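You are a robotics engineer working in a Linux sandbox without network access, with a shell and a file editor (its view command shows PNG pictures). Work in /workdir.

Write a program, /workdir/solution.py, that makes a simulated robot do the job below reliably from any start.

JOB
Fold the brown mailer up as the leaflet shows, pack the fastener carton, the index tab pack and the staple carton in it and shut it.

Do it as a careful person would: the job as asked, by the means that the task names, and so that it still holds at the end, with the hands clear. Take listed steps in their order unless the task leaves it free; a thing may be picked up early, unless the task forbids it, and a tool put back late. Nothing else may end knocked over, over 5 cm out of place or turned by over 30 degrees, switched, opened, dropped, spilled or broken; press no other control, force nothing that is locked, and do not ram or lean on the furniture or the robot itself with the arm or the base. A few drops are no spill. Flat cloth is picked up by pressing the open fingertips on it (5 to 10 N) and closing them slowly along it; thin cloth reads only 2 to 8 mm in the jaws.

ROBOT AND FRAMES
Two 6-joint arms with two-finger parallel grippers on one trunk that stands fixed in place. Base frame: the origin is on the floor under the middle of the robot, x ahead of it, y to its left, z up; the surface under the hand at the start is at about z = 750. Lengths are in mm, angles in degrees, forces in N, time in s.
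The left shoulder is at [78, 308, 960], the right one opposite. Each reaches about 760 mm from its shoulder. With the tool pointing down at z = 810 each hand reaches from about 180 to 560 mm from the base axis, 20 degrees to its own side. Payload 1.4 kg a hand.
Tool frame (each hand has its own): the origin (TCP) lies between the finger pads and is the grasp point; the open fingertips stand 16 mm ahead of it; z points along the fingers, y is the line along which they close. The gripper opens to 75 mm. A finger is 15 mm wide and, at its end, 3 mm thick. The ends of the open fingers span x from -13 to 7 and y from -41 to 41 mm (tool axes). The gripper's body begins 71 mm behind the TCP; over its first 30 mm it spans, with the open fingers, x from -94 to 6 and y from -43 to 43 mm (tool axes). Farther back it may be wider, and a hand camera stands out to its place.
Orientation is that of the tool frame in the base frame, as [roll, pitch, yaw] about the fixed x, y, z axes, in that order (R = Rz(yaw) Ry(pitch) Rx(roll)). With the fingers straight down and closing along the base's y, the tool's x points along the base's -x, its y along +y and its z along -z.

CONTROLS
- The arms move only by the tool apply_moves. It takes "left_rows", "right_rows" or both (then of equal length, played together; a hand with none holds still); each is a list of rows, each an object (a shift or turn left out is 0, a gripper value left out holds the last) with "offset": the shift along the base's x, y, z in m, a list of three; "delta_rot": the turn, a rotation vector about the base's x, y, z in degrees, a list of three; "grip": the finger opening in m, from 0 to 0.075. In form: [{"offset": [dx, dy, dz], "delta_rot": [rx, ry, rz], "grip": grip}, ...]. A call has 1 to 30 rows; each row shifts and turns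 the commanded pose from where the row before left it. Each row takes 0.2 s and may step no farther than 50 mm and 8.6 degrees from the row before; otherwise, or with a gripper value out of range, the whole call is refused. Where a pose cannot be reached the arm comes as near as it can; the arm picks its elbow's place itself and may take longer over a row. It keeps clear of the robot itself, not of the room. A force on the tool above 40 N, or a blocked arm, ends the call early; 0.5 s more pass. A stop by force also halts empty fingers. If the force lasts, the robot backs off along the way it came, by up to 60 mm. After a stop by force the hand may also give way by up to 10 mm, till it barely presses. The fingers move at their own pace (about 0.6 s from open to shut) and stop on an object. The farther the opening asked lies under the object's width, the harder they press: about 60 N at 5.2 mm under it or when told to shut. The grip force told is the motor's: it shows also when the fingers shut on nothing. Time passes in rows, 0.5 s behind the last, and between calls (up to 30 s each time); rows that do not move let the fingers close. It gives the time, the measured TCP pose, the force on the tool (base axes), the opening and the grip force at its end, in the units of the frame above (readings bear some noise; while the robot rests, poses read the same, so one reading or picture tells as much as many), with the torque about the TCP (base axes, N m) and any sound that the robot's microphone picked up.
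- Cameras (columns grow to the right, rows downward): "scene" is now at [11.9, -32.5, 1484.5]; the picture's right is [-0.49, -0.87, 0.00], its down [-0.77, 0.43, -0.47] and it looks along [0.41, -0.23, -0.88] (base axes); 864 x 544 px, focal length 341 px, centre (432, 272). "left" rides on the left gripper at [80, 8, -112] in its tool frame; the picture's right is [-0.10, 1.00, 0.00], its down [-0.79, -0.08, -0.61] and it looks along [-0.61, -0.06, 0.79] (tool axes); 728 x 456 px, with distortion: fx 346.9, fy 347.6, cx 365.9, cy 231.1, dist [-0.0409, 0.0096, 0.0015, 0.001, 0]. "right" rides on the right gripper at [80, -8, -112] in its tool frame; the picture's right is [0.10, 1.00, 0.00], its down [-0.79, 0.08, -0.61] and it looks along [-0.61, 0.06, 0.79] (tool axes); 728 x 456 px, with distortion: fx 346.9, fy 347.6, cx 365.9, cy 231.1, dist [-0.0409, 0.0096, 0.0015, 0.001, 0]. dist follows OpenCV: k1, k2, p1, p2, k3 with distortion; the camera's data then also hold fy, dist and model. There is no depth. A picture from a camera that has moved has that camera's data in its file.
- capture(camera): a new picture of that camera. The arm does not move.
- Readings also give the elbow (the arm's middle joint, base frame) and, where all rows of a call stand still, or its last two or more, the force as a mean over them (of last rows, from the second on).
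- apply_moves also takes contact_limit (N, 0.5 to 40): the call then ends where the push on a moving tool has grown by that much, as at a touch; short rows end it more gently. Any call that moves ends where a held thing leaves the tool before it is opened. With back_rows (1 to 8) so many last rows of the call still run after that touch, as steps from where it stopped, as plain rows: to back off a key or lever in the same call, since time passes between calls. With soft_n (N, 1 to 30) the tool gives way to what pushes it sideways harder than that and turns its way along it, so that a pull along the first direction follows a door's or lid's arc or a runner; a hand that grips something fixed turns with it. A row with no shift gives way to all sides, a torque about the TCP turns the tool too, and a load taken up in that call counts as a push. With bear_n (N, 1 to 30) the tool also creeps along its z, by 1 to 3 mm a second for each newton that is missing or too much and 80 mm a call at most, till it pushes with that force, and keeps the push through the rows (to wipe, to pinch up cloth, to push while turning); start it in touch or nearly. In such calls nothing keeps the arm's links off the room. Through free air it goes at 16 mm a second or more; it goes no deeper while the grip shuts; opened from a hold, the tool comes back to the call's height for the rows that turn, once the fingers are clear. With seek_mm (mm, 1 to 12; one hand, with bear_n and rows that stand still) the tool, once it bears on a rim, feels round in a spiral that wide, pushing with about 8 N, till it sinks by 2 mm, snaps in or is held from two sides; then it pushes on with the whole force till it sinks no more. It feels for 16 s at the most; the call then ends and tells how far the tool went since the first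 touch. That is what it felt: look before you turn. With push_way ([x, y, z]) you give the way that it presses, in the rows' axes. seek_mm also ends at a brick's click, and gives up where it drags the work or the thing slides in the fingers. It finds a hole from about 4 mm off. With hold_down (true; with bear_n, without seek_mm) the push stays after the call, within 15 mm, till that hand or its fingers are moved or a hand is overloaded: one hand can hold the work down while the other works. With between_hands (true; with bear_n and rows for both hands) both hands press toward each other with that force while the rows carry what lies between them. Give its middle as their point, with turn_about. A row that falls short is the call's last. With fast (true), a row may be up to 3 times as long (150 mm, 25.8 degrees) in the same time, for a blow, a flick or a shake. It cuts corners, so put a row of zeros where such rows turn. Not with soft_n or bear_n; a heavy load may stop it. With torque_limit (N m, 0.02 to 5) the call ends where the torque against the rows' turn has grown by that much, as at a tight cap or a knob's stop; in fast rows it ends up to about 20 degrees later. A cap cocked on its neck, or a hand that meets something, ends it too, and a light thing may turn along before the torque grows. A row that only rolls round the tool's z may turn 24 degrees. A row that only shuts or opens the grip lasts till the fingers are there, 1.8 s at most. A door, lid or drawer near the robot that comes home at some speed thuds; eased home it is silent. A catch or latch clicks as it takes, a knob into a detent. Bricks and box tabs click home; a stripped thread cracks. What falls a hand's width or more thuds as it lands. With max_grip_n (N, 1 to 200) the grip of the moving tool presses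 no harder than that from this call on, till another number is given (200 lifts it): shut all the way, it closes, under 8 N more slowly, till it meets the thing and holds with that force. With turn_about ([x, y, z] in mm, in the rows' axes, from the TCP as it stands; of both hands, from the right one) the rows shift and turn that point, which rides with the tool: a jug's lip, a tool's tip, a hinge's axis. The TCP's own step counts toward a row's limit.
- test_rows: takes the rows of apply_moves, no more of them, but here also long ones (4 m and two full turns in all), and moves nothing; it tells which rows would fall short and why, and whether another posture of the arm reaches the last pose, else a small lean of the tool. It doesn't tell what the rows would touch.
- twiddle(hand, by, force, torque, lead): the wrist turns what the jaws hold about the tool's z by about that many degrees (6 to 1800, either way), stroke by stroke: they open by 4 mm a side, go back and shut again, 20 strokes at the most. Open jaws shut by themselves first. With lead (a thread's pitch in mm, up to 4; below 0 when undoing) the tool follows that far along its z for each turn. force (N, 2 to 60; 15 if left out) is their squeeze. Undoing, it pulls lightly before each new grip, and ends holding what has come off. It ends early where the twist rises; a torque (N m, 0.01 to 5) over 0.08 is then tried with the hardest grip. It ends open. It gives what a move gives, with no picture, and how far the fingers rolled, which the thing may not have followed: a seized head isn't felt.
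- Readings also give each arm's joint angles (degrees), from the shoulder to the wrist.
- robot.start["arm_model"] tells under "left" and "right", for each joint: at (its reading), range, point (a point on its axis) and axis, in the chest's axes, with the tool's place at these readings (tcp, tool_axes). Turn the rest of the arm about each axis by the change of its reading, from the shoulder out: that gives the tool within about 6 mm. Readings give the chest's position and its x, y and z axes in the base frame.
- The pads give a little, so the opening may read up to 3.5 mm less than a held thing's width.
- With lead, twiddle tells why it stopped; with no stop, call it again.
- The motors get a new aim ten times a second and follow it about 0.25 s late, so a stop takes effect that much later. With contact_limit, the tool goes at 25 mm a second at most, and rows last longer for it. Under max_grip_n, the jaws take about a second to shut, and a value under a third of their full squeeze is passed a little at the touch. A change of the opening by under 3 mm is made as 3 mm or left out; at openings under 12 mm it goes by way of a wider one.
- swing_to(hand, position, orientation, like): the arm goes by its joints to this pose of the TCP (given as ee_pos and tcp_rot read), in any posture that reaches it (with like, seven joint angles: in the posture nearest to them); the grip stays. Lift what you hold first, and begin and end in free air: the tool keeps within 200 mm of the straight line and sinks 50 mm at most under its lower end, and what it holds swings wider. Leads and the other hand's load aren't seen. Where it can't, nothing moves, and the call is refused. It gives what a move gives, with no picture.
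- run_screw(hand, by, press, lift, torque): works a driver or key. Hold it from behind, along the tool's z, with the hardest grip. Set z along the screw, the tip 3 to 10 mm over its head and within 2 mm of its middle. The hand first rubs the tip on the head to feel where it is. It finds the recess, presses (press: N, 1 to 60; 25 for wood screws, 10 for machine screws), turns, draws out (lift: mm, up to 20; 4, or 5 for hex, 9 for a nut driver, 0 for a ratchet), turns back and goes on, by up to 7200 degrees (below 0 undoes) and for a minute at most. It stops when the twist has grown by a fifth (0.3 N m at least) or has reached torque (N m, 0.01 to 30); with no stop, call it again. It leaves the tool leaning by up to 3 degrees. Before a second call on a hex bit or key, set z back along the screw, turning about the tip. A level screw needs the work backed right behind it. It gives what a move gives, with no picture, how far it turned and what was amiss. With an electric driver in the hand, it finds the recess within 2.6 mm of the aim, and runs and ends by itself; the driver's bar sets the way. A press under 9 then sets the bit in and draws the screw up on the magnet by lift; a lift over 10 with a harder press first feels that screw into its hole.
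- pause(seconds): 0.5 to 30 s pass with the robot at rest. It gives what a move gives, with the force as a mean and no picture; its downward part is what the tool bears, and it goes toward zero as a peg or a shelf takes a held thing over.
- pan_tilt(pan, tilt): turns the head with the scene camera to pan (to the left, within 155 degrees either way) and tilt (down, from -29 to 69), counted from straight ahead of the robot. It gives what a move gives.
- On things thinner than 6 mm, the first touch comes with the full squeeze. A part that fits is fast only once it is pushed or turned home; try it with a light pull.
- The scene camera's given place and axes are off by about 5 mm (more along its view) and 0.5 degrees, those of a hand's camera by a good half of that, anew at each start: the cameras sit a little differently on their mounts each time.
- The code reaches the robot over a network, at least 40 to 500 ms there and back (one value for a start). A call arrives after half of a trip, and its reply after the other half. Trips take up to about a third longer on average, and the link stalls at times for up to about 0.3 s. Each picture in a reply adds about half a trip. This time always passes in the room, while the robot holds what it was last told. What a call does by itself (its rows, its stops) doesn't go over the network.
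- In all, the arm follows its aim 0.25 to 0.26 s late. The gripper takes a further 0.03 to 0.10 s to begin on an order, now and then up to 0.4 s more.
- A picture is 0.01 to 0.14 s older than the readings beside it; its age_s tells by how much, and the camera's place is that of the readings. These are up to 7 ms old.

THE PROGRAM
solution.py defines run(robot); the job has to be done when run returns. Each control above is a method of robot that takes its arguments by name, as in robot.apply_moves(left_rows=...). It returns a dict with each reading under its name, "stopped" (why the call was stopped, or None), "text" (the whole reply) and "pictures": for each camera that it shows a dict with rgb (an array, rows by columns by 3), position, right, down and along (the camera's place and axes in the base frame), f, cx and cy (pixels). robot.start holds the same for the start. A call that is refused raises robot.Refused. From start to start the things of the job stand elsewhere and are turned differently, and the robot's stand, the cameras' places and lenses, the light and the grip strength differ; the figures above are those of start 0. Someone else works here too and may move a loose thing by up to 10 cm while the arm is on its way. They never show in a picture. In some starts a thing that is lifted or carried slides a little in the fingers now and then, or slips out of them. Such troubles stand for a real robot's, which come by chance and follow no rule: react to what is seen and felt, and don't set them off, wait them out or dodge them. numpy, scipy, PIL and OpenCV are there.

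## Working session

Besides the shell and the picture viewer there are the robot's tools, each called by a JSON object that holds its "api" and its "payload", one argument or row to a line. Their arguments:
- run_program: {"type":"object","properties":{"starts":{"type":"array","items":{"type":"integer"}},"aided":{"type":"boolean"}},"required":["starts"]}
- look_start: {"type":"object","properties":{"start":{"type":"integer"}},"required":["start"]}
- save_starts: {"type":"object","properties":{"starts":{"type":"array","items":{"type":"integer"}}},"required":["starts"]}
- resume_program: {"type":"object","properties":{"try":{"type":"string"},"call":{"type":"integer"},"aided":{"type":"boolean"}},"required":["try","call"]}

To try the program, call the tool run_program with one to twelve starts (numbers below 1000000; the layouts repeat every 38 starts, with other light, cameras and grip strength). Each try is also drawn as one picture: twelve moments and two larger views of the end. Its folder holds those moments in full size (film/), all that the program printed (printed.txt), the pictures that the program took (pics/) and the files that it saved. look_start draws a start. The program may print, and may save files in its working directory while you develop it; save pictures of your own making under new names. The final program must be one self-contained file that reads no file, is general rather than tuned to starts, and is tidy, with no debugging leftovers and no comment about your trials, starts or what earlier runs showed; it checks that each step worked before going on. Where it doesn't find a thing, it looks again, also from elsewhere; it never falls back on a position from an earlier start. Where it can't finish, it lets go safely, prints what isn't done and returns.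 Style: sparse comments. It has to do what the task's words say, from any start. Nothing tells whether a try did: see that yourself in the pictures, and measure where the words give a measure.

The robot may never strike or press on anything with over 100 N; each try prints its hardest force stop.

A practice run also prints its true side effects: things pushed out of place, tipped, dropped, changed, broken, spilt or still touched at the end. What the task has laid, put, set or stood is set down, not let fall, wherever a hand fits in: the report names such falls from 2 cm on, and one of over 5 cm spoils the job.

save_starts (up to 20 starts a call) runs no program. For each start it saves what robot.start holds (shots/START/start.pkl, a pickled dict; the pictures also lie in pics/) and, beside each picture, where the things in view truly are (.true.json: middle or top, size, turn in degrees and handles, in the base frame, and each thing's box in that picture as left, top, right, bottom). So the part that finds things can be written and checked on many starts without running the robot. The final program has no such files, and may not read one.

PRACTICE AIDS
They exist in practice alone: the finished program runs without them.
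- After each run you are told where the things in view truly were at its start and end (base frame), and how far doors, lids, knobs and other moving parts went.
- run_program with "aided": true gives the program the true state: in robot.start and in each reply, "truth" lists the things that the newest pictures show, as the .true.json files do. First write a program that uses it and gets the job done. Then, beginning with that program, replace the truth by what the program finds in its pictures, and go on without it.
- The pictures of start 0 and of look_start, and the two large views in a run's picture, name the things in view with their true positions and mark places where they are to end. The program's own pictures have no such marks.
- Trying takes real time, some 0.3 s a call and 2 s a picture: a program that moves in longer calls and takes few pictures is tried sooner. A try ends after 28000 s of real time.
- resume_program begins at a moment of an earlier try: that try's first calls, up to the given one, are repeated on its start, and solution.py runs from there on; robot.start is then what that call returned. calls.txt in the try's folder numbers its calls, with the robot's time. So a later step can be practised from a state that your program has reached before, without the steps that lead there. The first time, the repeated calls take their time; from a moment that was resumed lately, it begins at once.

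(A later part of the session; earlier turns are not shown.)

```bash
cd /workdir; cat src/c_cam.py
```

```text
from b_box import *


# ---------------------------------------------------------------- pictures

def sample(img, uv, border=None):
    shape = uv.shape[:-1]
    uv = uv.reshape(1, -1, 2) if uv.ndim == 2 else uv
    how = dict(borderMode=cv2.BORDER_REPLICATE) if border is None else dict(borderValue=border)
    out = cv2.remap(img, uv.astype(np.float32), None, cv2.INTER_LINEAR, **how)
    return out.reshape(shape + img.shape[2:])


class View:
    """A picture with its camera; T is the best known pose, told the one that the robot gave."""

    def __init__(self, name, data):
        self.name = name
        self.rgb = data['rgb']
        self.h, self.w = self.rgb.shape[:2]
        u, _, vt = np.linalg.svd(np.array([data['right'], data['down'], data['along']], float).T)
        self.T = self.told = frame(data['position'], u @ vt)
        self.f = vec(data['f'], data.get('fy', data['f']))
        self.centre = vec(data['cx'], data['cy'])
        self.dist = vec(*data.get('dist', [0] * 5))
        self.soft = cv2.GaussianBlur(self.rgb.astype(np.float32), (0, 0), 0.7)
        self.hidden = np.zeros((self.h, self.w), np.float32)

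    def project(self, P, T=None):
        T = self.T if T is None else T
        c = (P - T[:3, 3]) @ T[:3, :3]
        z = np.maximum(c[..., 2], 1e-3)
        x, y = c[..., 0] / z, c[..., 1] / z
        k1, k2, p1, p2, k3 = self.dist
        r2 = np.minimum(x * x + y * y, 3)
        k = 1 + r2 * (k1 + r2 * (k2 + r2 * k3))
        xy = np.stack([x * k + 2 * p1 * x * y + p2 * (r2 + 2 * x * x),
                       y * k + p1 * (r2 + 2 * y * y) + 2 * p2 * x * y], -1)
        return np.clip(xy * self.f + self.centre, -9000, 9000)

    def on_level(self, uv, z):
        K = np.array([[self.f[0], 0, self.centre[0]], [0, self.f[1], self.centre[1]], [0, 0, 1]])
        n = cv2.undistortPoints(np.asarray(uv, float).reshape(-1, 1, 2), K, self.dist).reshape(-1, 2)
        d = np.c_[n, np.ones(len(n))] @ self.T[:3, :3].T
        return self.T[:3, 3] + d * ((z - self.T[2, 3]) / d[:, 2:])

    def shows(self, uv):
        inside = (uv > 3).all(-1) & (uv < (self.w - 4, self.h - 4)).all(-1)
        return inside & (sample(self.hidden, uv) < .5)

    def hide(self, solids, grow, T=None):
        mask = np.zeros((self.h, self.w), np.uint8)
        for P in solids:
            cv2.fillConvexPoly(mask, cv2.convexHull(self.project(P, T).astype(np.int32)), 1)
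        mask = cv2.dilate(mask, np.ones((2 * grow + 1,) * 2, np.uint8))
        self.hidden = np.maximum(self.hidden, mask)

    def from_above(self, T, us, vs):
        """The picture laid out on the plane of the frame T; rows run along vs."""
        U, V = np.meshgrid(us, vs)
        return sample(self.soft, self.project(apply(T, np.stack([U, V, 0 * U], -1))), 0)

    def colour_at(self, P):
        uv = self.project(P)
        uv = uv[self.shows(uv)]
        if len(uv) < 5:
            raise Trouble('the mailer is out of sight')
        return np.median(sample(self.soft, uv), 0)

    def likeness(self, colour):
        d = np.log(self.soft + 6) - np.log(colour + 6).astype(np.float32)
        light = d.mean(-1)
        tint = ((d - light[..., None]) ** 2).sum(-1)
        return np.exp(-tint / (2 * .13 ** 2)) * np.clip((light + 1.1) / .6, 0, 1)

    def learn_card(self, colour):
        self.log, self.like = np.log(self.soft + 6), self.likeness(colour)


# ---------------------------------------------------------------- the flat blank

NOTCH = arc((0, -126.2), 10, 90, 0) + [(89, -126.2)]
SLOTS = [[(84.5, v), (84.5, v + 22), (88.3, v + 22), (88.3, v), (84.5, v)] for v in (19.5, -41.5)]
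RIM = [NOTCH, [(u, -v) for u, v in EAR[:0:-1]], [(145, -59), (162, -59)],
       [(164, -54.5), (234.5, -52.5), (234.5, -43)], [(234.5, -18), (234.5, 18)],
       [(234.5, 43), (234.5, 52.5), (164, 54.5)], [(162, 59), (145, 59)], EAR[1:], WING[1:], [(78, 242)] + FLAP[1:] + [(0, 299.9)]]


def edge_points(chains, step=4):
    """Points along the right half's cut edges and their mirror images, with outward normals."""
    points, normals = [], []
    for chain in chains:
        for a, b in zip(np.array(chain[:-1], float), np.array(chain[1:], float)):
            n = max(1, round(np.linalg.norm(b - a) / step))
            t = unit(b - a)
            for k in range(n):
                p = a + (b - a) * (k + .5) / n
                for s in (1, -1):
                    points.append((s * p[0], p[1], CARD))
                    normals.append((s * t[1], -t[0], 0))
    return np.array(points), np.array(normals)


BLANK_EDGE, BLANK_NORMAL = edge_points(RIM + SLOTS)
BLANK_FACE = np.array([(u, v, CARD) for u in range(-70, 71, 10) for v in range(-100, 220, 10)], float)


def spot_blank(view):
    """Rough pose of the flat blank, by its outline in a top view of the desk."""
    step = 4.
    xs, ys = np.arange(-150, 1100, step), np.arange(-850, 700, step)
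    top = view.from_above(flat(0, 0, 0, TABLE + CARD), xs, ys)
    light = np.log(top[..., 1] + top[..., 2] + 12)
    n = 85
    best = (-np.inf,)
    for yaw in np.arange(-180, 180, 3.):
        stencil = np.zeros((2 * n + 1,) * 2, np.float32)
        for s in (1, -1):
            ij = np.rint((BLANK_EDGE - 6 * s * BLANK_NORMAL) @ rz(yaw).T / step).astype(int) + n
            np.add.at(stencil, (ij[:, 1], ij[:, 0]), s)
        score = cv2.matchTemplate(light, stencil, cv2.TM_CCORR)
        j, i = np.unravel_index(score.argmax(), score.shape)
        best = max(best, (score[j, i], xs[i + n], ys[j + n], yaw))
    return flat(*best[1:])


def swing_onto_blank(view, M, like, span=72):
    """Turns a camera's pose till the blank's outline roughly covers what the picture shows."""
    like = np.where(view.hidden > 0, np.nan, cv2.GaussianBlur(like, (0, 0), 3)).astype(np.float32)
    steps = np.arange(-span, span + 1, 4.)
    shifts = np.stack(np.meshgrid(steps, steps), -1).reshape(-1, 1, 2)
    inner, outer = (apply(M, (BLANK_EDGE + s * BLANK_NORMAL)[::3]) for s in (-4, 4))
    best = (-np.inf,)
    for roll in (-5, -2.5, 0, 2.5, 5):
        T = view.T @ frame(R=rz(roll))
        a, b = (sample(like, view.project(P, T)[None] + shifts, np.nan) for P in (inner, outer))
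        score = np.nansum(a - b, 1)
        best = max(best, (score.max(), roll, *shifts[score.argmax(), 0]))
    _, roll, du, dv = best
    tilt = np.degrees(vec(.9 * dv, -.85 * du, 0) / view.f[0])
    return view.T @ frame(R=rz(roll) @ from_rotvec(tilt))


def find_edges(view, like, colour, uv, normal, reach):
    """For each point, how far along its normal the card ends, and whether an end was seen."""
    s = np.arange(-reach - 2, reach + 2.1, .5)
    line = uv[:, None] + normal[:, None] * s[None, :, None]
    card, rgb = sample(like, line), sample(view.soft, line)
    strength = np.linalg.norm(rgb[:, 2:-6] - rgb[:, 6:-2], axis=-1) / np.linalg.norm(colour)
    strength *= np.clip(card[:, :-8] - .7 * card[:, 8:], 0, 1) * (sample(view.hidden, line)[:, 4:-4] < .5)
    s = s[4:-4]
    i, k = np.arange(len(uv)), np.argmax(strength * (1 - .4 * (s / reach) ** 2), 1)
    slope = np.linalg.norm(rgb[:, 3:-5] - rgb[:, 5:-3], axis=-1)
    w = np.maximum(slope - .5 * slope[i, k][:, None], 0) * (np.abs(s[None] - s[k][:, None]) <= 2)
    return (w * s).sum(1) / (w.sum(1) + 1e-9), (strength[i, k] > .06) & (k > 0) & (k < len(s) - 1)


def fit_blank(view, M, reaches, rough=False):
    """The camera's pose relative to the flat blank, and the share of its outline that agrees."""
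    colour = view.colour_at(apply(M, BLANK_FACE))
    like = view.likeness(colour)
    T = inv(M) @ (swing_onto_blank(view, M, like) if rough else view.T)
    for reach in reaches:
        uv = view.project(BLANK_EDGE, T)
        seen = view.shows(uv)
        if seen.sum() < 40:
            return T, 0.
        P, N, uv = BLANK_EDGE[seen], BLANK_NORMAL[seen], uv[seen]
        along = view.project(P + np.cross((0, 0, .5), N), T) - uv
        normal = along[:, ::-1] * (1, -1) / (np.linalg.norm(along, axis=1, keepdims=True) + 1e-9)
        normal *= np.sign((normal * (view.project(P + .5 * N, T) - uv)).sum(1, keepdims=True))
        d, found = find_edges(view, like, colour, uv, normal, reach)
        target = uv + normal * d[:, None]
        for _ in range(4):
            def miss(x):
                moved = frame(T[:3, 3] + x[:3], from_rotvec(x[3:]) @ T[:3, :3])
                return ((target - view.project(P, moved)) * normal).sum(1)
            r = miss(np.zeros(6))
            J = np.array([(r - miss(e)) / .05 for e in .05 * np.eye(6)]).T
            w = found / (1 + (r / max(.5, reach / 4)) ** 2)
            x = np.linalg.solve(J.T @ (J * w[:, None]) + np.diag([.02] * 3 + [.3] * 3), J.T @ (w * r))
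            T = frame(T[:3, 3] + x[:3], from_rotvec(x[3:]) @ T[:3, :3])
    return T, (found & (np.abs(r) < 1)).mean()


def find_fingertips(view, opening):
    """Where the two fingertips stand out against the card: (tool point, pixel) pairs."""
    mount = camera_mount(view.name)
    grey = view.soft.sum(-1)
    found = []
    for s in (1, -1):
        tip = vec(6, s * (opening / 2 + 1.5), 15.3)
        uv = view.project(tip, mount)
        u0, v0 = int(uv[0]) - 32, int(uv[1]) - 32
        patch = cv2.resize(grey[v0:v0 + 80, u0:u0 + 64], None, fx=4, fy=4, interpolation=cv2.INTER_CUBIC)
        bright, dark = np.percentile(patch, 70), np.percentile(patch[240:], 8)
        _, labels, stats, _ = cv2.connectedComponentsWithStats((patch < (bright + dark) / 2).astype(np.uint8))
        if bright < 1.6 * dark or len(stats) < 2:
            continue
        blob = labels == 1 + stats[1:, cv2.CC_STAT_AREA].argmax()
        top = np.flatnonzero(blob.any(1))[0]
        if top < 8 or top > 240 or not (16 < blob[top + 16].sum() < 64 and blob[top + 60].sum() < 130):
            continue
        u = np.nonzero(blob[top:top + 10])[1].mean()
        found.append((tip, vec(u0 + (u + .5) / 4 - .5, v0 + top / 4 - .5)))
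    return found


# ---------------------------------------------------------------- the mailer at any stage

def rims(step=5):
    """Points round each panel: owner, place, outward normal, and the panel whose crease it lies on."""
    found = []
    for k, (name, panel) in enumerate(PANELS.items()):
        for a, b, n in zip(*panel.sides()):
            count = round(np.linalg.norm(b - a) / step)
            for p in a + (b - a) * (np.arange(count)[:, None] + .5) / max(count, 1):
                crease = -1
                for j, (other, o) in enumerate(PANELS.items()):
                    on_line = o.outline[np.abs((o.outline - o.pivot[:2]) @ o.out[:2]) < .1] @ np.abs(o.out[1::-1])
                    if (name in (other, o.parent) and o.parent and abs((p - o.pivot[:2]) @ o.out[:2]) < .1
                            and on_line.min() < p @ np.abs(o.out[1::-1]) < on_line.max()):
                        crease = j
                found.append((k, *p, CARD / 2, *n, 0, crease))
    found = np.array(found)
    return found[:, 0].astype(int), found[:, 1:4], found[:, 4:7], found[:, 7].astype(int)


RIM_OWNER, RIM_POINT, RIM_NORMAL, RIM_CREASE = rims()
NAMES = list(PANELS)
SIDES = [panel.sides() for panel in PANELS.values()]


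def frames_of(M, folds):
    T = {None: M}
    for name, panel in PANELS.items():
        T[name] = T[panel.parent] @ panel.fold(folds.get(name, 0))
    return np.array([T[name] for name in NAMES])


def carried(F, P):
    return np.einsum('nij,nj->ni', F[:, :3, :3], P) + F[:, :3, 3]


def first_hit(F, eye, P):
    """The panel that the ray from the eye through each point meets first, or -1."""
    near, which = np.full(len(P), np.inf), np.full(len(P), -1)
    for k, (T, (A, _, N)) in enumerate(zip(F, SIDES)):
        o, d = apply(inv(T), eye), (P - eye) @ T[:3, :3]
        t = (np.copysign(CARD / 2, o[2]) + CARD / 2 - o[2]) / (d[:, 2] + 1e-9)
        inside = ((o[:2] + t[:, None] * d[:, :2]) @ N.T < (A * N).sum(1) + .6).all(1)
        hit = inside & (t > 0) & (t < near)
        near[hit], which[hit] = t[hit], k
    return which


class Edges:
    """The mailer's edges that should show in a picture."""

    def __init__(self, view, M, folds, only=None):
        F, eye = frames_of(M, folds), view.T[:3, 3]
        bent = np.array([abs(folds.get(name, 0)) > 30 for name in NAMES] + [True])
        keep = bent[RIM_CREASE] & (True if only is None else np.isin(RIM_OWNER, [NAMES.index(n) for n in only]))
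        owner, local, outward = RIM_OWNER[keep], RIM_POINT[keep], RIM_NORMAL[keep]
        P, face = carried(F[owner], local), F[owner, :3, 2]
        out = np.einsum('nij,nj->ni', F[owner, :3, :3], outward)
        ray = (P - eye) / np.linalg.norm(P - eye, axis=1, keepdims=True)
        across = np.cross(ray, np.cross(face, out))
        across *= np.sign((across * out).sum(1, keepdims=True)) / (np.linalg.norm(across, axis=1, keepdims=True) + 1e-9)
        lift = CARD / 2 * np.sign((across * face).sum(1))
        P, local = P + lift[:, None] * face, local + lift[:, None] * (0, 0, 1)
        pixel = np.linalg.norm(P - eye, axis=1, keepdims=True) / view.f[0]
        own = first_hit(F, eye, P - (CARD + pixel) * across) == owner
        beyond = first_hit(F, eye, P + (1.5 + 2 * pixel) * across)
        alike = (beyond >= 0) & (np.abs((F[beyond, :3, 2] * face).sum(1)) > .94)
        uv = view.project(P)
        keep = own & ~alike & view.shows(uv)
        self.owner, self.local, self.uv, self.clear = owner[keep], local[keep], uv[keep], beyond[keep] < 0
        along = view.project(P + .5 * np.cross(face, out))[keep] - self.uv
        self.normal = along[:, ::-1] * (1, -1) / (np.linalg.norm(along, axis=1, keepdims=True) + 1e-9)
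        self.normal *= np.sign((self.normal * (view.project(P + across)[keep] - self.uv)).sum(1, keepdims=True))
        self.view = view

    def strength(self, s):
        """How much each point's surroundings, s pixels farther out, look like the card's edge."""
        view = self.view
        line = self.uv[:, None] + self.normal[:, None] * np.asarray(s, float)[None, :, None]
        step = self.normal[:, None]
        a, b = sample(view.log, line - step), sample(view.log, line + step)
        inside, outside = sample(view.like, line - 2 * step), sample(view.like, line + 2 * step)
        cut = np.linalg.norm(a - b, axis=-1) * (sample(view.hidden, line) < .5)
        return cut * np.where(self.clear[:, None], np.clip(inside - .7 * outside, 0, 1), inside * outside)

    def find(self, reach):
        s = np.arange(-reach - 1, reach + 1.1, .5)
        e = self.strength(s)
        i, k = np.arange(len(e)), np.argmax(e * (1 - .4 * (s / reach) ** 2), 1)
        w = np.maximum(e - .6 * e[i, k][:, None], 0) * (np.abs(s[None] - s[k][:, None]) <= 2)
        self.target = self.uv + self.normal * ((w * s).sum(1) / (w.sum(1) + 1e-9))[:, None]
        self.found = (e[i, k] > .05) & (k > 0) & (k < len(s) - 1)

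    def miss(self, F):
        return ((self.target - self.view.project(carried(F[self.owner], self.local))) * self.normal).sum(1)

    def score(self):
        return (np.clip(self.strength((-.7, 0, .7)).max(1) / .15, 0, 1) - .4).sum() if len(self.uv) else 0


def family(name):
    return [name] + [n for child, panel in PANELS.items() if panel.parent == name for n in family(child)]


def fit_mailer(views, M, folds, loose, reaches=(6, 4, 3, 2)):
    """Fits the mailer's place and the folds in loose (each with its spread) to pictures."""
    names = [n for n in loose if n in PANELS]
    spread = vec(*[loose.get('place', .01)] * 2, loose.get('place', .01) / 2, *[loose[n] for n in names])

    def state(x):
        return M @ frame((x[0], x[1], 0), rz(x[2])), {**folds, **{n: folds.get(n, 0) + d for n, d in zip(names, x[3:])}}

    x = 0 * spread
    for reach in reaches:
        edges = [e for e in (Edges(view, *state(x)) for view in views) if len(e.uv)]
        if not edges:
            raise Trouble('the mailer is out of sight')
        for e in edges:
            e.find(reach)

        def miss(x):
            F = frames_of(*state(x))
            return np.concatenate([e.miss(F) for e in edges])

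        found, r = np.concatenate([e.found for e in edges]), miss(x)
        J = np.array([(r - miss(x + d)) / .05 for d in .05 * np.eye(len(x))]).T
        step = 0 * x
        for _ in range(4):
            w = found / (1 + ((r - J @ step) / max(.5, reach / 4)) ** 2)
            step = np.linalg.solve(J.T @ (J * w[:, None]) + np.diag(spread ** -2), J.T @ (w * r) - x / spread ** 2)
        x = x + step
    good, owner = found & (np.abs(r - J @ step) < 1), np.concatenate([e.owner for e in edges])
    return *state(x), {n: (good[owner == k].sum(), (owner == k).sum()) for k, n in enumerate(NAMES)}
```

```bash
cd /workdir; cat src/d_rig.py
```

```text
from c_cam import *


# ---------------------------------------------------------------- moving the arms

class To:
    """A place on a hand's way: the tool's pose, the opening, the push (N) and the speed (mm a second)."""

    def __init__(self, T, grip=None, push=(0, 0, 0), speed=120):
        self.T, self.grip, self.push, self.speed = T, grip, vec(*push), speed


def route(A, stops, about):
    rows = []
    for B in stops:
        grip = A.grip if B.grip is None else B.grip
        pace = B.speed / 5
        far = np.linalg.norm(apply(B.T, about) - apply(A.T, about))
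        n = int(np.ceil(max(1, far / pace, gap(A.T, B.T)[1] / min(7, pace / 1.5), abs(grip - A.grip) / max(pace, 12),
                            np.linalg.norm(B.push - A.push) / max(pace / 2, 2.5))))
        rows += [To(blend(A.T, B.T, t, about), A.grip + (grip - A.grip) * t, A.push + (B.push - A.push) * t)
                 for t in np.arange(1, n + 1) / n]
        A = rows[-1]
    return rows


class Rig:
    def __init__(self, robot):
        self.robot = robot
        self.arms = {h: Arm(h, robot.start) for h in HANDS}
        self.heard = []
        self.sightings = []
        self.tips = []
        self.scene_error = np.eye(4)

    def call(self, name, **args):
        return getattr(self.robot, name)(**args)

    def here(self, hand):
        arm = self.arms[hand]
        return To(arm.goal, arm.grip, arm.push)

    def play(self, paths, free=False, **how):
        """Plays rows of (true pose, grip) with each joint led by its friction."""
        n = max(map(len, paths.values()))
        plans = {}
        for h, path in paths.items():
            arm = self.arms[h]
            aim, way, plan = arm.aim, arm.way, []
            for row in path + path[-1:] * (n - len(path)):
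                q = arm.joints_for(row.T)
                if slack(q) < -1:
                    raise Trouble(f'the {h} arm cannot reach {row.T[:3, 3].round()} {q.round()}')
                way = np.clip(way + (q - aim) / .12, -1, 1)
                aim = q
                plan.append((aim, way, row.grip, row.push))
            plans[h] = plan
        self.send(plans, **how)
        if free:
            for h in paths:
                arm = self.arms[h]
                for way in (1, -1):
                    short = np.clip((arm.aim + arm.PLAY * way - arm.q) * way, -.6, .6)
                    arm.lag[way] += .3 * short * (arm.way == way)

    def send(self, plans, **how):
        rows = {h: [] for h in plans}
        for step in zip(*plans.values()):
            targets = {}
            for h, (aim, way, _, push) in zip(plans, step):
                arm = self.arms[h]
                q = aim + arm.lead(way) + give(h, aim + arm.offset, push, arm.point)
                q = np.clip(q, LIMITS[:, 0] + (1, 1, -4, .5, .5, .5), LIMITS[:, 1] - .5)
                targets[h] = forward(h, q)
            parts = int(max(np.ceil(max(np.divide(gap(self.arms[h].command, T), (49, 8.4)))) for h, T in targets.items()))
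            parts = max(parts, 1)
            for h, (aim, way, grip, push) in zip(plans, step):
                arm = self.arms[h]
                row = {'offset': ((targets[h][:3, 3] - arm.command[:3, 3]) / parts / 1000).tolist(),
                       'delta_rot': (to_rotvec(targets[h][:3, :3] @ arm.command[:3, :3].T) / parts).tolist(),
                       'grip': float(np.clip(grip, 0, 75)) / 1000}
                rows[h] += [row] * parts
                arm.command, arm.aim, arm.way, arm.grip, arm.push = targets[h], aim, way, grip, push
        total = len(rows[h])
        for a in range(0, total, 30):
            reply = self.call('apply_moves', **{h + '_rows': r[a:a + 30] for h, r in rows.items()}, **how)
            self.take(reply)
            if reply['stopped'] or 'out of reach' in reply['text']:
                raise Trouble(f"the arm was stopped ({reply['stopped'] or 'out of reach'})")

    def take(self, reply):
        for arm in self.arms.values():
            arm.read(reply)

    def move(self, hand, *stops, free=False, **how):
        self.play({hand: route(self.here(hand), stops, self.arms[hand].point)}, free, **how)

    def both(self, stops, **how):
        self.play({h: route(self.here(h), s, self.arms[h].point) for h, s in stops.items()}, **how)

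    def swing(self, goals):
        """Takes hands through free air by their joints; goals holds a (pose, grip) for each."""
        paths = {}
        for h, (T, grip) in goals.items():
            arm = self.arms[h]
            q = arm.joints_for(T)
            n = int(np.ceil(max(np.abs(q - arm.aim).max() / 5, gap(arm.goal, T)[0] / 32, 1))) + 2
            ease = np.linspace(0, 1, n + 1)[1:]
            ease = .5 * ease + .25 * (1 - np.cos(np.pi * ease))
            paths[h] = [To(forward(h, arm.aim + (q - arm.aim) * t + arm.offset), arm.grip if grip is None else grip)
                        for t in ease]
            paths[h].append(paths[h][-1])
        self.play(paths, free=True)

    def settle(self, *hands, within=1.2, tries=3):
        """Nudges joints that have stuck short of their aim or slid past it."""
        for _ in range(tries):
            plans = {}
            for h in hands:
                arm = self.arms[h]
                if gap(arm.pose, arm.goal)[0] < within:
                    continue
                miss = arm.aim + arm.offset - arm.true_joints(arm.q)
                way = np.where(np.abs(miss) > .12, np.sign(miss), arm.way)
                for s in (1, -1):
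                    arm.lag[s] += (arm.way == s) * np.where(way == s, .8, .4) * np.clip(miss * s, -.6, .6)
                plans[h] = [(arm.aim, way, arm.grip, arm.push)] * 2
            if not plans:
                return
            self.send(plans)

    def look(self, name):
        view = View(name, self.call('capture', camera=name)['pictures'][name])
        if name == 'scene':
            view.T = view.told @ self.scene_error
            return view
        arm = self.arms[name]
        view.q = inverse(name, view.told @ inv(camera_mount(name))) - arm.PLAY * arm.way
        view.T = forward(name, view.q + arm.offset) @ arm.mount
        view.hide(hand_solids(arm.opening), 12, arm.mount)
        return view

    def calibrate(self, guesses):
        """Fits the joints' offsets, the cameras' seats and each place of the blank to all sightings."""
        def unpack(x):
            offsets, seats = {}, {}
            for h, k in zip(HANDS, (0, 12)):
                mount = camera_mount(h)
                offsets[h] = x[k:k + 6]
                seats[h] = frame(mount[:3, 3] + x[k + 6:k + 9], from_rotvec(x[k + 9:k + 12]) @ mount[:3, :3])
            blanks = [flat(M[0, 3] + d[0], M[1, 3] + d[1], yaw_of(M) + d[2])
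                      for M, d in zip(guesses, x[24:].reshape(-1, 3))]
            return blanks, offsets, seats

        spread = np.r_[np.tile([1.2, 1, 1, 3, 2.5, 2.5, 3, 3, 3, .4, .4, .4], 2), np.tile([7, 7, .6], len(guesses))]

        def residuals(x):
            blanks, offsets, seats = unpack(x)
            r = [x / spread]
            for h, q, T, k in self.sightings:
                E = inv(forward(h, q + offsets[h])) @ blanks[k] @ T @ inv(seats[h])
                r += [E[:3, 3] / .8, to_rotvec(E[:3, :3]) / .25]
            for view, tip, uv in self.tips:
                r.append((view.project(tip, seats[view.name]) - uv) / .7)
            return np.concatenate(r)

        fit = least_squares(residuals, 0 * spread, loss='soft_l1', max_nfev=25)
        blanks, offsets, seats = unpack(fit.x)
        for h, arm in self.arms.items():
            arm.offset, arm.mount = offsets[h], seats[h]
        self.misfit = np.percentile(np.abs(fit.fun[len(spread):]), 80)
        return blanks[-1]

    def wait(self, seconds):
        self.take(self.call('pause', seconds=seconds))
```

```bash
cd /workdir; cat src/e_job.py
```

```text
from d_rig import *


# ---------------------------------------------------------------- the job

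PARK = {'left': leaning('left', (250, 450, 960)), 'right': leaning('right', (250, -450, 960))}
OTHER = {'left': 'right', 'right': 'left'}
SET_TIME = 8
CLEAR = 100
MIDDLE = vec(2, 0, 16)


def reach_of(hand, p):
    return np.hypot(p[0] - 60, p[1] - (300 if hand == 'left' else -300))


def at_ease(hand, T):
    q = inverse(hand, T)
    return slack(q) > 10 and q[2] > 54


def lean_for(hand, p, least=0, roll=0):
    """The least lean at which a hand's fingertips get to p with the joints well off their stops."""
    return next((a for a in range(least, 40, 2) if at_ease(hand, leaning(hand, p, a, roll, TIP))), 40)


class Job:
    def __init__(self, rig):
        self.rig = rig
        self.M = np.eye(4)
        self.folds = {}
        self.places = []
        self.colours = {}
        self.home = None

    def note(self, tag, *cams):
        pass

    def to(self, hand, p, pose, grip=None, push=(0, 0, 0), speed=120):
        """A stop for the hand's working point, all in the mailer's frame."""
        R = stance(*pose) if len(pose) == 3 and np.ndim(pose) == 1 else pose
        T = self.M @ frame(vec(*p) - R @ self.rig.arms[hand].point, R)
        return To(T, grip, self.M[:3, :3] @ vec(*push), speed)

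    def where(self, hand):
        arm = self.rig.arms[hand]
        return apply(inv(self.M) @ arm.pose, arm.point)

    def park(self, *hands):
        self.rig.swing({h: (PARK[h], None) for h in hands})

    # ------------------------------------------------------------ finding and placing the blank

    def find_blank(self):
        for pan in (-15, -35, 5):
            self.rig.take(self.rig.call('pan_tilt', pan=pan, tilt=60))
            view = self.rig.look('scene')
            seen, agreed = fit_blank(view, spot_blank(view), (8, 5, 3, 2))
            if agreed > .7:
                X = view.T @ inv(seen)
                return flat(X[0, 3], X[1, 3], yaw_of(X)), view, seen
        raise Trouble('the flat mailer is nowhere to be seen')

    def survey(self):
        """Finds the blank and uses it as a target to calibrate both arms."""
        rig = self.rig
        for _ in range(3):
            M, view, seen = self.find_blank()
            kept = len(rig.sightings), len(rig.tips), len(self.places)
            X = view.told @ inv(seen)
            self.places.append(flat(X[0, 3], X[1, 3], yaw_of(X)))
            for h in HANDS:
                for back, up, lean, roll in ((40, 115, 10, 0), (10, 60, 24, 55), (10, 60, 10, -55), (30, 50, 34, 0)):
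                    p = M[:3, 3] + rz(heading(h, M[:3, 3])) @ vec(-back, 0, up)
                    p[0] = max(p[0], 330)
                    while not at_ease(h, leaning(h, p, lean_for(h, p, lean, roll), roll, TIP)) and reach_of(h, p) > 400:
                        p = p + rz(heading(h, p)) @ vec(-8, 0, 2)
                    rig.swing({h: (leaning(h, p, lean_for(h, p, lean, roll), roll, TIP), 75)})
                    shot = rig.look(h)
                    T, agreed = fit_blank(shot, M, (24, 20, 16, 12, 8, 5, 3, 3), rough=True)
                    if agreed > .6:
                        rig.sightings.append((h, shot.q, T, len(self.places) - 1))
                        rig.tips += [(shot, tip, uv) for tip, uv in find_fingertips(shot, rig.arms[h].opening)]
                        M = rig.calibrate(self.places)
                        self.colours[h] = shot.colour_at(apply(M, BLANK_FACE))
                self.park(h)
            _, again, still = self.find_blank()
            counts = [sum(s[0] == h for s in rig.sightings[kept[0]:]) for h in HANDS]
            self.note(f'survey {counts} {rig.misfit:.2f} {M[:2, 3]} {yaw_of(M):.1f}')
            if min(counts) >= 3 and gap(view.told @ inv(seen), again.told @ inv(still))[0] < 8 and rig.misfit < 2:
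                rig.scene_error = inv(again.told) @ M @ still
                self.M = M
                self.colours['scene'] = again.colour_at(apply(again.T @ inv(still), BLANK_FACE))
                return
            del rig.sightings[kept[0]:], rig.tips[kept[1]:], self.places[kept[2]:]
        raise Trouble('the mailer could not be measured')

    def workplace(self):
        """Where the blank is folded: clear of the goods board and short of the leaflet."""
        view = self.rig.look('scene')
        xs, ys = np.arange(600, 900, 3.), np.arange(-380, -80, 3.)
        top = view.from_above(flat(0, 0, 0), xs, ys)
        card = view.colour_at(apply(self.M, BLANK_FACE))
        white = ((top[..., 2] > 1.15 * card[2]) & (top[..., 2] > .78 * top[..., 0])).mean(0) > .08
        foot = xs[white.argmax()] if white.any() else xs[-1]
        self.note(f'leaflet {foot}')
        return flat(np.clip(foot - 312, 368, 388), -232, WORK_YAW)

    def drag(self, goal):
        """Slides the flat blank with one fingertip of each hand."""
        rig = self.rig
        n = int(max(gap(self.M, goal)[0] / 25, gap(self.M, goal)[1] / 6, 1)) + 1
        way = [blend(self.M, goal, t) for t in np.linspace(0, 1, n + 1)]
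        spots = [(s * u, v, CARD) for s in (1, -1) for u, v in
                 ((70, -95), (70, -30), (70, 30), (70, 90), (60, 160), (50, 265), (115, -85), (115, 85), (110, 188),
                  (130, -35), (130, 35), (205, -30), (205, 30))]
        tracks = np.array([apply(T, spots) for T in way])
        nearest = np.array([T[0, 3] - 60 for T in way])[:, None]
        ease = {h: np.minimum(np.minimum(620 - reach_of(h, tracks.T).T, reach_of(h, tracks.T).T - 230),
                              2 * (tracks[..., 0] - np.maximum(nearest, 250)) + 40).min(0) for h in HANDS}
        apart = tracks[:, :, None] - tracks[:, None]
        score = np.minimum(np.minimum(ease['left'][:, None], ease['right'][None]),
                           np.minimum(np.linalg.norm(apart[0], axis=-1) - 230, apart[..., 1].min(0) - 110))
        chosen = dict(zip(HANDS, np.unravel_index(score.argmax(), score.shape)))
        self.note(f'drag {[spots[k] for k in chosen.values()]} {score.max():.0f}')
        stops = {}
        for h, k in chosen.items():
            track = tracks[:, k]
            rig.arms[h].point = TIP
            lean = max(lean_for(h, p, 8) for p in track)
            poses = [leaning(h, p, lean, 0, TIP) for p in track]
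            pull = [2.7 * unit(d + 1e-6) + (0, 0, -9) for d in np.diff(track, axis=0)]
            stops[h] = ([To(shifted(poses[0], (0, 0, 12))), To(poses[0], speed=25), To(poses[0], push=(0, 0, -9), speed=30)],
                        [To(poses[0], push=pull[0])] + [To(T, push=f, speed=200) for T, f in zip(poses[1:], pull)])
        rig.swing({h: (shifted(s[0][0].T, (0, 0, 50)), 0) for h, s in stops.items()})
        rig.both({h: s[0] for h, s in stops.items()})
        rig.play({h: [To(blend(A.T, B.T, t, rig.arms[h].point), 0, B.push) for A, B in zip(s[1][:1] + s[1], s[1])
                      for t in (.34, .67, 1)] for h, s in stops.items()})
        for _ in range(8):
            short = {h: (apply(a.goal, TIP) - apply(a.pose, TIP)) * (1, 1, 0) for h, a in rig.arms.items()}
            self.note(f'short {list(short.values())}')
            if max(map(np.linalg.norm, short.values())) < 4:
                break
            rig.play({h: [To(a.goal, 0, a.push + .1 * np.clip(short[h], -7, 7))] * 2 for h, a in rig.arms.items()})
        rig.both({h: [To(a.pose, push=(0, 0, -9), speed=30)] for h, a in rig.arms.items()})
        self.rise(*HANDS)
        self.park(*HANDS)

    def place_blank(self):
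        self.survey()
        goal = self.workplace()
        self.home = goal[:2, 3]
        for _ in range(5):
            far, turned = gap(self.M, goal)
            if far < 9 and turned < 3:
                break
            self.drag(goal)
            self.M = self.find_blank()[0]
            self.note(f'dragged {self.M[:2, 3]} {yaw_of(self.M):.1f}')
        else:
            raise Trouble('the blank does not follow the fingers')
        self.survey()

    # ------------------------------------------------------------ hands on the card

    def locate(self, loose=(), unsure=(), camera='scene'):
        """Measures the mailer's place and some folds; those in unsure may lie anywhere."""
        view = self.rig.look(camera)
        view.learn_card(self.colours[camera])
        loose = {'place': 8, **{name: 6 for name in loose}}
        M, folds, support = fit_mailer([view], self.M, self.folds, loose, (8, 6, 4, 3, 2))
        for name in unsure:
            folds[name] = max(range(-40, 125, 3), key=lambda a: Edges(view, M, {**folds, name: a}).score())
            loose[name] = 3
        if unsure:
            M, folds, support = fit_mailer([view], M, folds, loose, (3, 2, 2))
        self.M, self.folds = M, folds
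        self.note(f'located {self.M[:2, 3]} {yaw_of(self.M):.1f} ' + ' '.join(f'{k}={self.folds[k]:.1f}({support[k][0]}/{support[k][1]})' for k in loose if k in PANELS)
                  + f' {np.sum(list(support.values()), 0)}')

    def spot(self, name, u, v, angle=None, z=0):
        """A point of a panel that is folded by an angle, and the way that its inner face looks."""
        T = placed(self.folds if angle is None else {**self.folds, name: angle}, name)
        return apply(T, (u, v, z)), T[:3, 2]

    def aloft(self, hand, T, height):
        """A pose raised till the fingertips are that high, and leant as far as the arm needs."""
        tip = apply(T, TIP)
        T = shifted(T, (0, 0, max(TABLE + height - tip[2], 0)))
        tip, axis = apply(T, TIP), rz(heading(hand, tip)) @ vec(0, -1, 0)
        poses = [frame(tip - R @ TIP, R) for R in (from_rotvec(a * axis) @ T[:3, :3] for a in range(0, 30, 3))]
        return next((P for P in poses if at_ease(hand, P)), poses[-1])

    def rise(self, *hands, height=CLEAR):
        arms = self.rig.arms
        self.rig.both({h: [To(arms[h].goal, speed=40), To(self.aloft(h, arms[h].goal, height))] for h in hands})

    def over(self, hand, stop, height=CLEAR):
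        """Brings a hand through the air to above a stop."""
        if apply(self.rig.arms[hand].goal, TIP)[2] < TABLE + height - 3:
            self.rise(hand, height=height)
        self.rig.swing({hand: (self.aloft(hand, stop.T, height), stop.grip)})

    def hold(self, hand, u, v, pose, force=20):
        """Pins the card to the table with a shut hand."""
        self.rig.arms[hand].point = TIP
        self.over(hand, self.to(hand, (u, v, 0), pose, 0))
        self.rig.move(hand, self.to(hand, (u, v, 22), pose), self.to(hand, (u, v, CARD), pose, speed=25),
                      self.to(hand, (u, v, CARD), pose, push=(0, 0, -force), speed=25))
        self.folds['base'] = 0
        self.note(f'hold {hand}')

    def pinch(self, hand, name, u, v, R, opening=36, depth=25):
        """Takes a panel by its faces, the fingertips at (u, v) of it."""
        rig = self.rig
        rig.arms[hand].point = MIDDLE
        T = placed(self.folds, name)
        p, R = apply(T, (u, v, CARD / 2)), T[:3, :3] @ R
        before = self.to(hand, p - (depth + 12) * R[:, 2], R, opening)
        self.over(hand, before)
        rig.move(hand, before, self.to(hand, p, R, speed=60))
        rig.settle(hand)
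        rig.move(hand, *[self.to(hand, p, R, g, speed=40) for g in (14, 8, 0, 0, 0, 0)])
        self.note(f'pinched {name}')
        if not .5 < rig.arms[hand].opening < 5:
            raise Trouble(f'the {name} is not between the fingers')

    def carry(self, hand, name, M, press=3, **folds):
        """Moves the mailer, and changes folds, by the panel that a hand has pinched."""
        arm = self.rig.arms[hand]
        grasp = inv(self.M @ placed(self.folds, name)) @ arm.goal
        stops = []
        for t in np.linspace(0, 1, 7)[1:]:
            now = {**self.folds, **{k: self.folds.get(k, 0) * (1 - t) + a * t for k, a in folds.items()}}
            stops.append(To(blend(self.M, M, t) @ placed(now, name) @ grasp, push=(0, 0, -press * (not now['base'])), speed=60))
        self.rig.move(hand, *stops)
        self.M, self.folds = M, now

    def let_go(self, hand, opening=24):
        T = self.rig.arms[hand].goal
        self.rig.move(hand, To(T, speed=30), *[To(T, opening)] * 3, To(shifted(T, -35 * T[:3, 2]), speed=70))
        self.rise(hand)

    def peel(self, hand, name, edge, pose, force, angle):
        """Raises a panel off the table by the friction of a fingertip that presses on its cut edge."""
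        rig, panel, edge, R = self.rig, PANELS[name], vec(*edge, 0), stance(*pose)
        out, lever = panel.out, (edge - panel.pivot) @ panel.out
        rig.arms[hand].point = vec(6, 20 * np.sign(R[:, 1] @ out), 16)
        pin = rig.here(OTHER[hand])

        def braced(share):
            return To(pin.T, push=pin.push + self.M[:3, :3] @ (share * force * out), speed=10)

        def tipped(a):
            return from_rotvec(a * np.cross((0, 0, 1), out)) @ R

        def pressing(a, speed):
            T = panel.fold(a)
            push = T[:3, :3] @ (-force * np.interp(a, (0, 9), (.7, 1)) * out + (0, 0, min(a / 7, 1.4)))
            return self.to(hand, apply(T, edge), tipped(a / 2), push=push, speed=speed)

        self.over(hand, self.to(hand, edge + 8 * out, R, 40))
        for _ in range(3):
            rig.move(hand, self.to(hand, edge + 8 * out + (0, 0, 8), R, speed=90))
            rig.settle(hand)
            rig.move(hand, self.to(hand, edge + 7 * out, R, push=(0, 0, -2), speed=18),
                     self.to(hand, edge, R, push=(0, 0, -2), speed=18))
            rig.both({hand: [self.to(hand, edge, R, push=-.7 * force * out + (0, 0, -2), speed=10)], OTHER[hand]: [braced(.6)]})
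            rig.move(hand, pressing(0, 5), pressing(250 / lever, 6), pressing(600 / lever, 12),
                     *[pressing(a, lever / 4.5) for a in np.linspace(600 / lever, angle, 7)[1:]])
            slid = (edge - apply(inv(panel.fold(angle)), self.where(hand))) @ out
            self.note(f'peeled {slid:.1f}', 'scene')
            rig.both({hand: [To(rig.arms[hand].goal, speed=12)], OTHER[hand]: [braced(0)]})
            rig.move(hand, self.to(hand, edge + 9 * out + (0, 0, 10), tipped(17), speed=50))
            if slid < 1.8 * force:
                return
            force *= 1.12
        raise Trouble('the card does not come off the table')

    def sweep(self, hand, name, u, v, angles, pose, moment, z=0, speed=50):
        """Takes a fingertip round a panel's hinge, pushing on its outer face; pose depends on the angle."""
        lever = (vec(u, v, 0) - PANELS[name].pivot) @ PANELS[name].out
        stops = []
        for a, share in angles:
            p, inward = self.spot(name, u, v, a, z)
            stops.append(self.to(hand, p, pose(a), push=share * moment / lever * inward, speed=speed))
        self.rig.move(hand, *stops)

    def crease(self, hand, name, u, v, start, pose, moment, most=163, last=1, z=0):
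        """Folds a panel nearly flat and holds it there, so that it springs back to about a right angle."""
        self.sweep(hand, name, u, v, [(a, np.interp(a, (most - 30, most), (1, last))) for a in np.linspace(start, most, 12)],
                   pose, moment, z)
        self.folds[name] = most
        self.rig.wait(SET_TIME)
        self.note(f'flat {name}', 'scene')
        self.sweep(hand, name, u, v, [(most - 15, .8), (130, .5), (110, .2), (90, 0), (78, 0)], pose, moment, z)
        self.folds[name] = 93
        self.rise(hand)
        self.note(f'set {name}', 'scene', hand)

    # ------------------------------------------------------------ the steps

    def crease_front_wall(self):
        """Peels the whole front half up about the back wall's crease to get a finger under the front wall."""
        rig, u = self.rig, 52
        self.hold('left', -20, 85, (34, 10, 70), 22)
        self.peel('right', 'base', (u, -126.2), (6, 6, -6), 10, 33)
        self.note('let go', 'scene')

        def pose(a):
            return stance(-14, np.interp(a, (20, 150), (35, 20)), 0)

        rig.move('right', self.to('right', (u, -131, 4), pose(20), speed=30), self.to('right', (u, -116, 4), pose(20), speed=20))
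        self.rise('left', height=40)
        spot, pin = (-35, 35), (26, 7, 80)
        rig.move('left', self.to('left', (*spot, 40), pin), self.to('left', (*spot, 15), pin, speed=40),
                 self.to('left', (*spot, CARD), pin, speed=15), self.to('left', (*spot, CARD), pin, push=(0, 0, -24), speed=25))
        self.folds.update(front=15, back=8)
        self.note('pinned', 'scene')
        self.crease('right', 'front', u, -114, 10, pose, 150, 156, 5)
        self.rise('left')
        self.folds.update({'base': 8, 'left front ear': -25, 'right front ear': -25})

    def crease_front_ear(self, s):
        hand, name = SIDE[s], SIDE[s] + ' front ear'

        def pose(a):
            return stance(-20, 8, np.interp(a, (-50, 165), (0, 55))) if s > 0 else stance(30, 0, 108)

        self.rig.arms[hand].point = MIDDLE
        first = self.to(hand, self.spot(name, s * 130, -95, -62, -4)[0], pose(-62), 0)
        self.over(hand, first)
        self.rig.move(hand, first)
        self.crease(hand, name, s * 130, -95, -45, pose, 55, z=-4)

    def crease_back_ear(self, s):
        hand, name, v = SIDE[s], SIDE[s] + ' back ear', 82
        self.hold(OTHER[hand], *((-62, 82, (35, 22, 10)) if s > 0 else (30, 95, (-10, 5, 57))))
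        self.folds.update(base=3, back=3)
        self.locate(('base', 'back', 'front'))
        self.peel(hand, name, (s * 143.3, v), (-6, 12, 84) if s > 0 else (6, 27, 96), 8, 40)
        self.folds[name] = 16

        def pose(a):
            return stance(-s * 31, 15 if s > 0 else 23, 90)

        self.rig.move(hand, self.to(hand, (s * 148, v, 5), pose(20), speed=30), self.to(hand, (s * 137, v, 5), pose(20), speed=20))
        self.note('wedged')
        self.crease(hand, name, s * 128, v, 20, pose, 55)
        self.rise(OTHER[hand])
        self.park(*HANDS)

    def crease_ears(self):
        self.park(*HANDS)
        self.locate(('base', 'back'), ('front', 'left front ear', 'right front ear'))
        self.pinch('right', 'front', 32, -102, astride(100))
        self.carry('right', 'front', self.M, base=0)
        self.carry('right', 'front', flat(*self.home, EAR_YAW))
        self.rig.move('right', To(self.rig.arms['right'].goal, push=(0, 0, -10), speed=25))
        self.locate(('back', 'front'))
        self.crease_front_ear(-1)
        self.let_go('right')
        self.park(*HANDS)
        self.crease_back_ear(1)
        self.crease_back_ear(-1)
        self.locate(('base', 'back', 'front'), ('left front ear', 'left back ear', 'right back ear'))


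WORK_YAW = -52
EAR_YAW = -85
```

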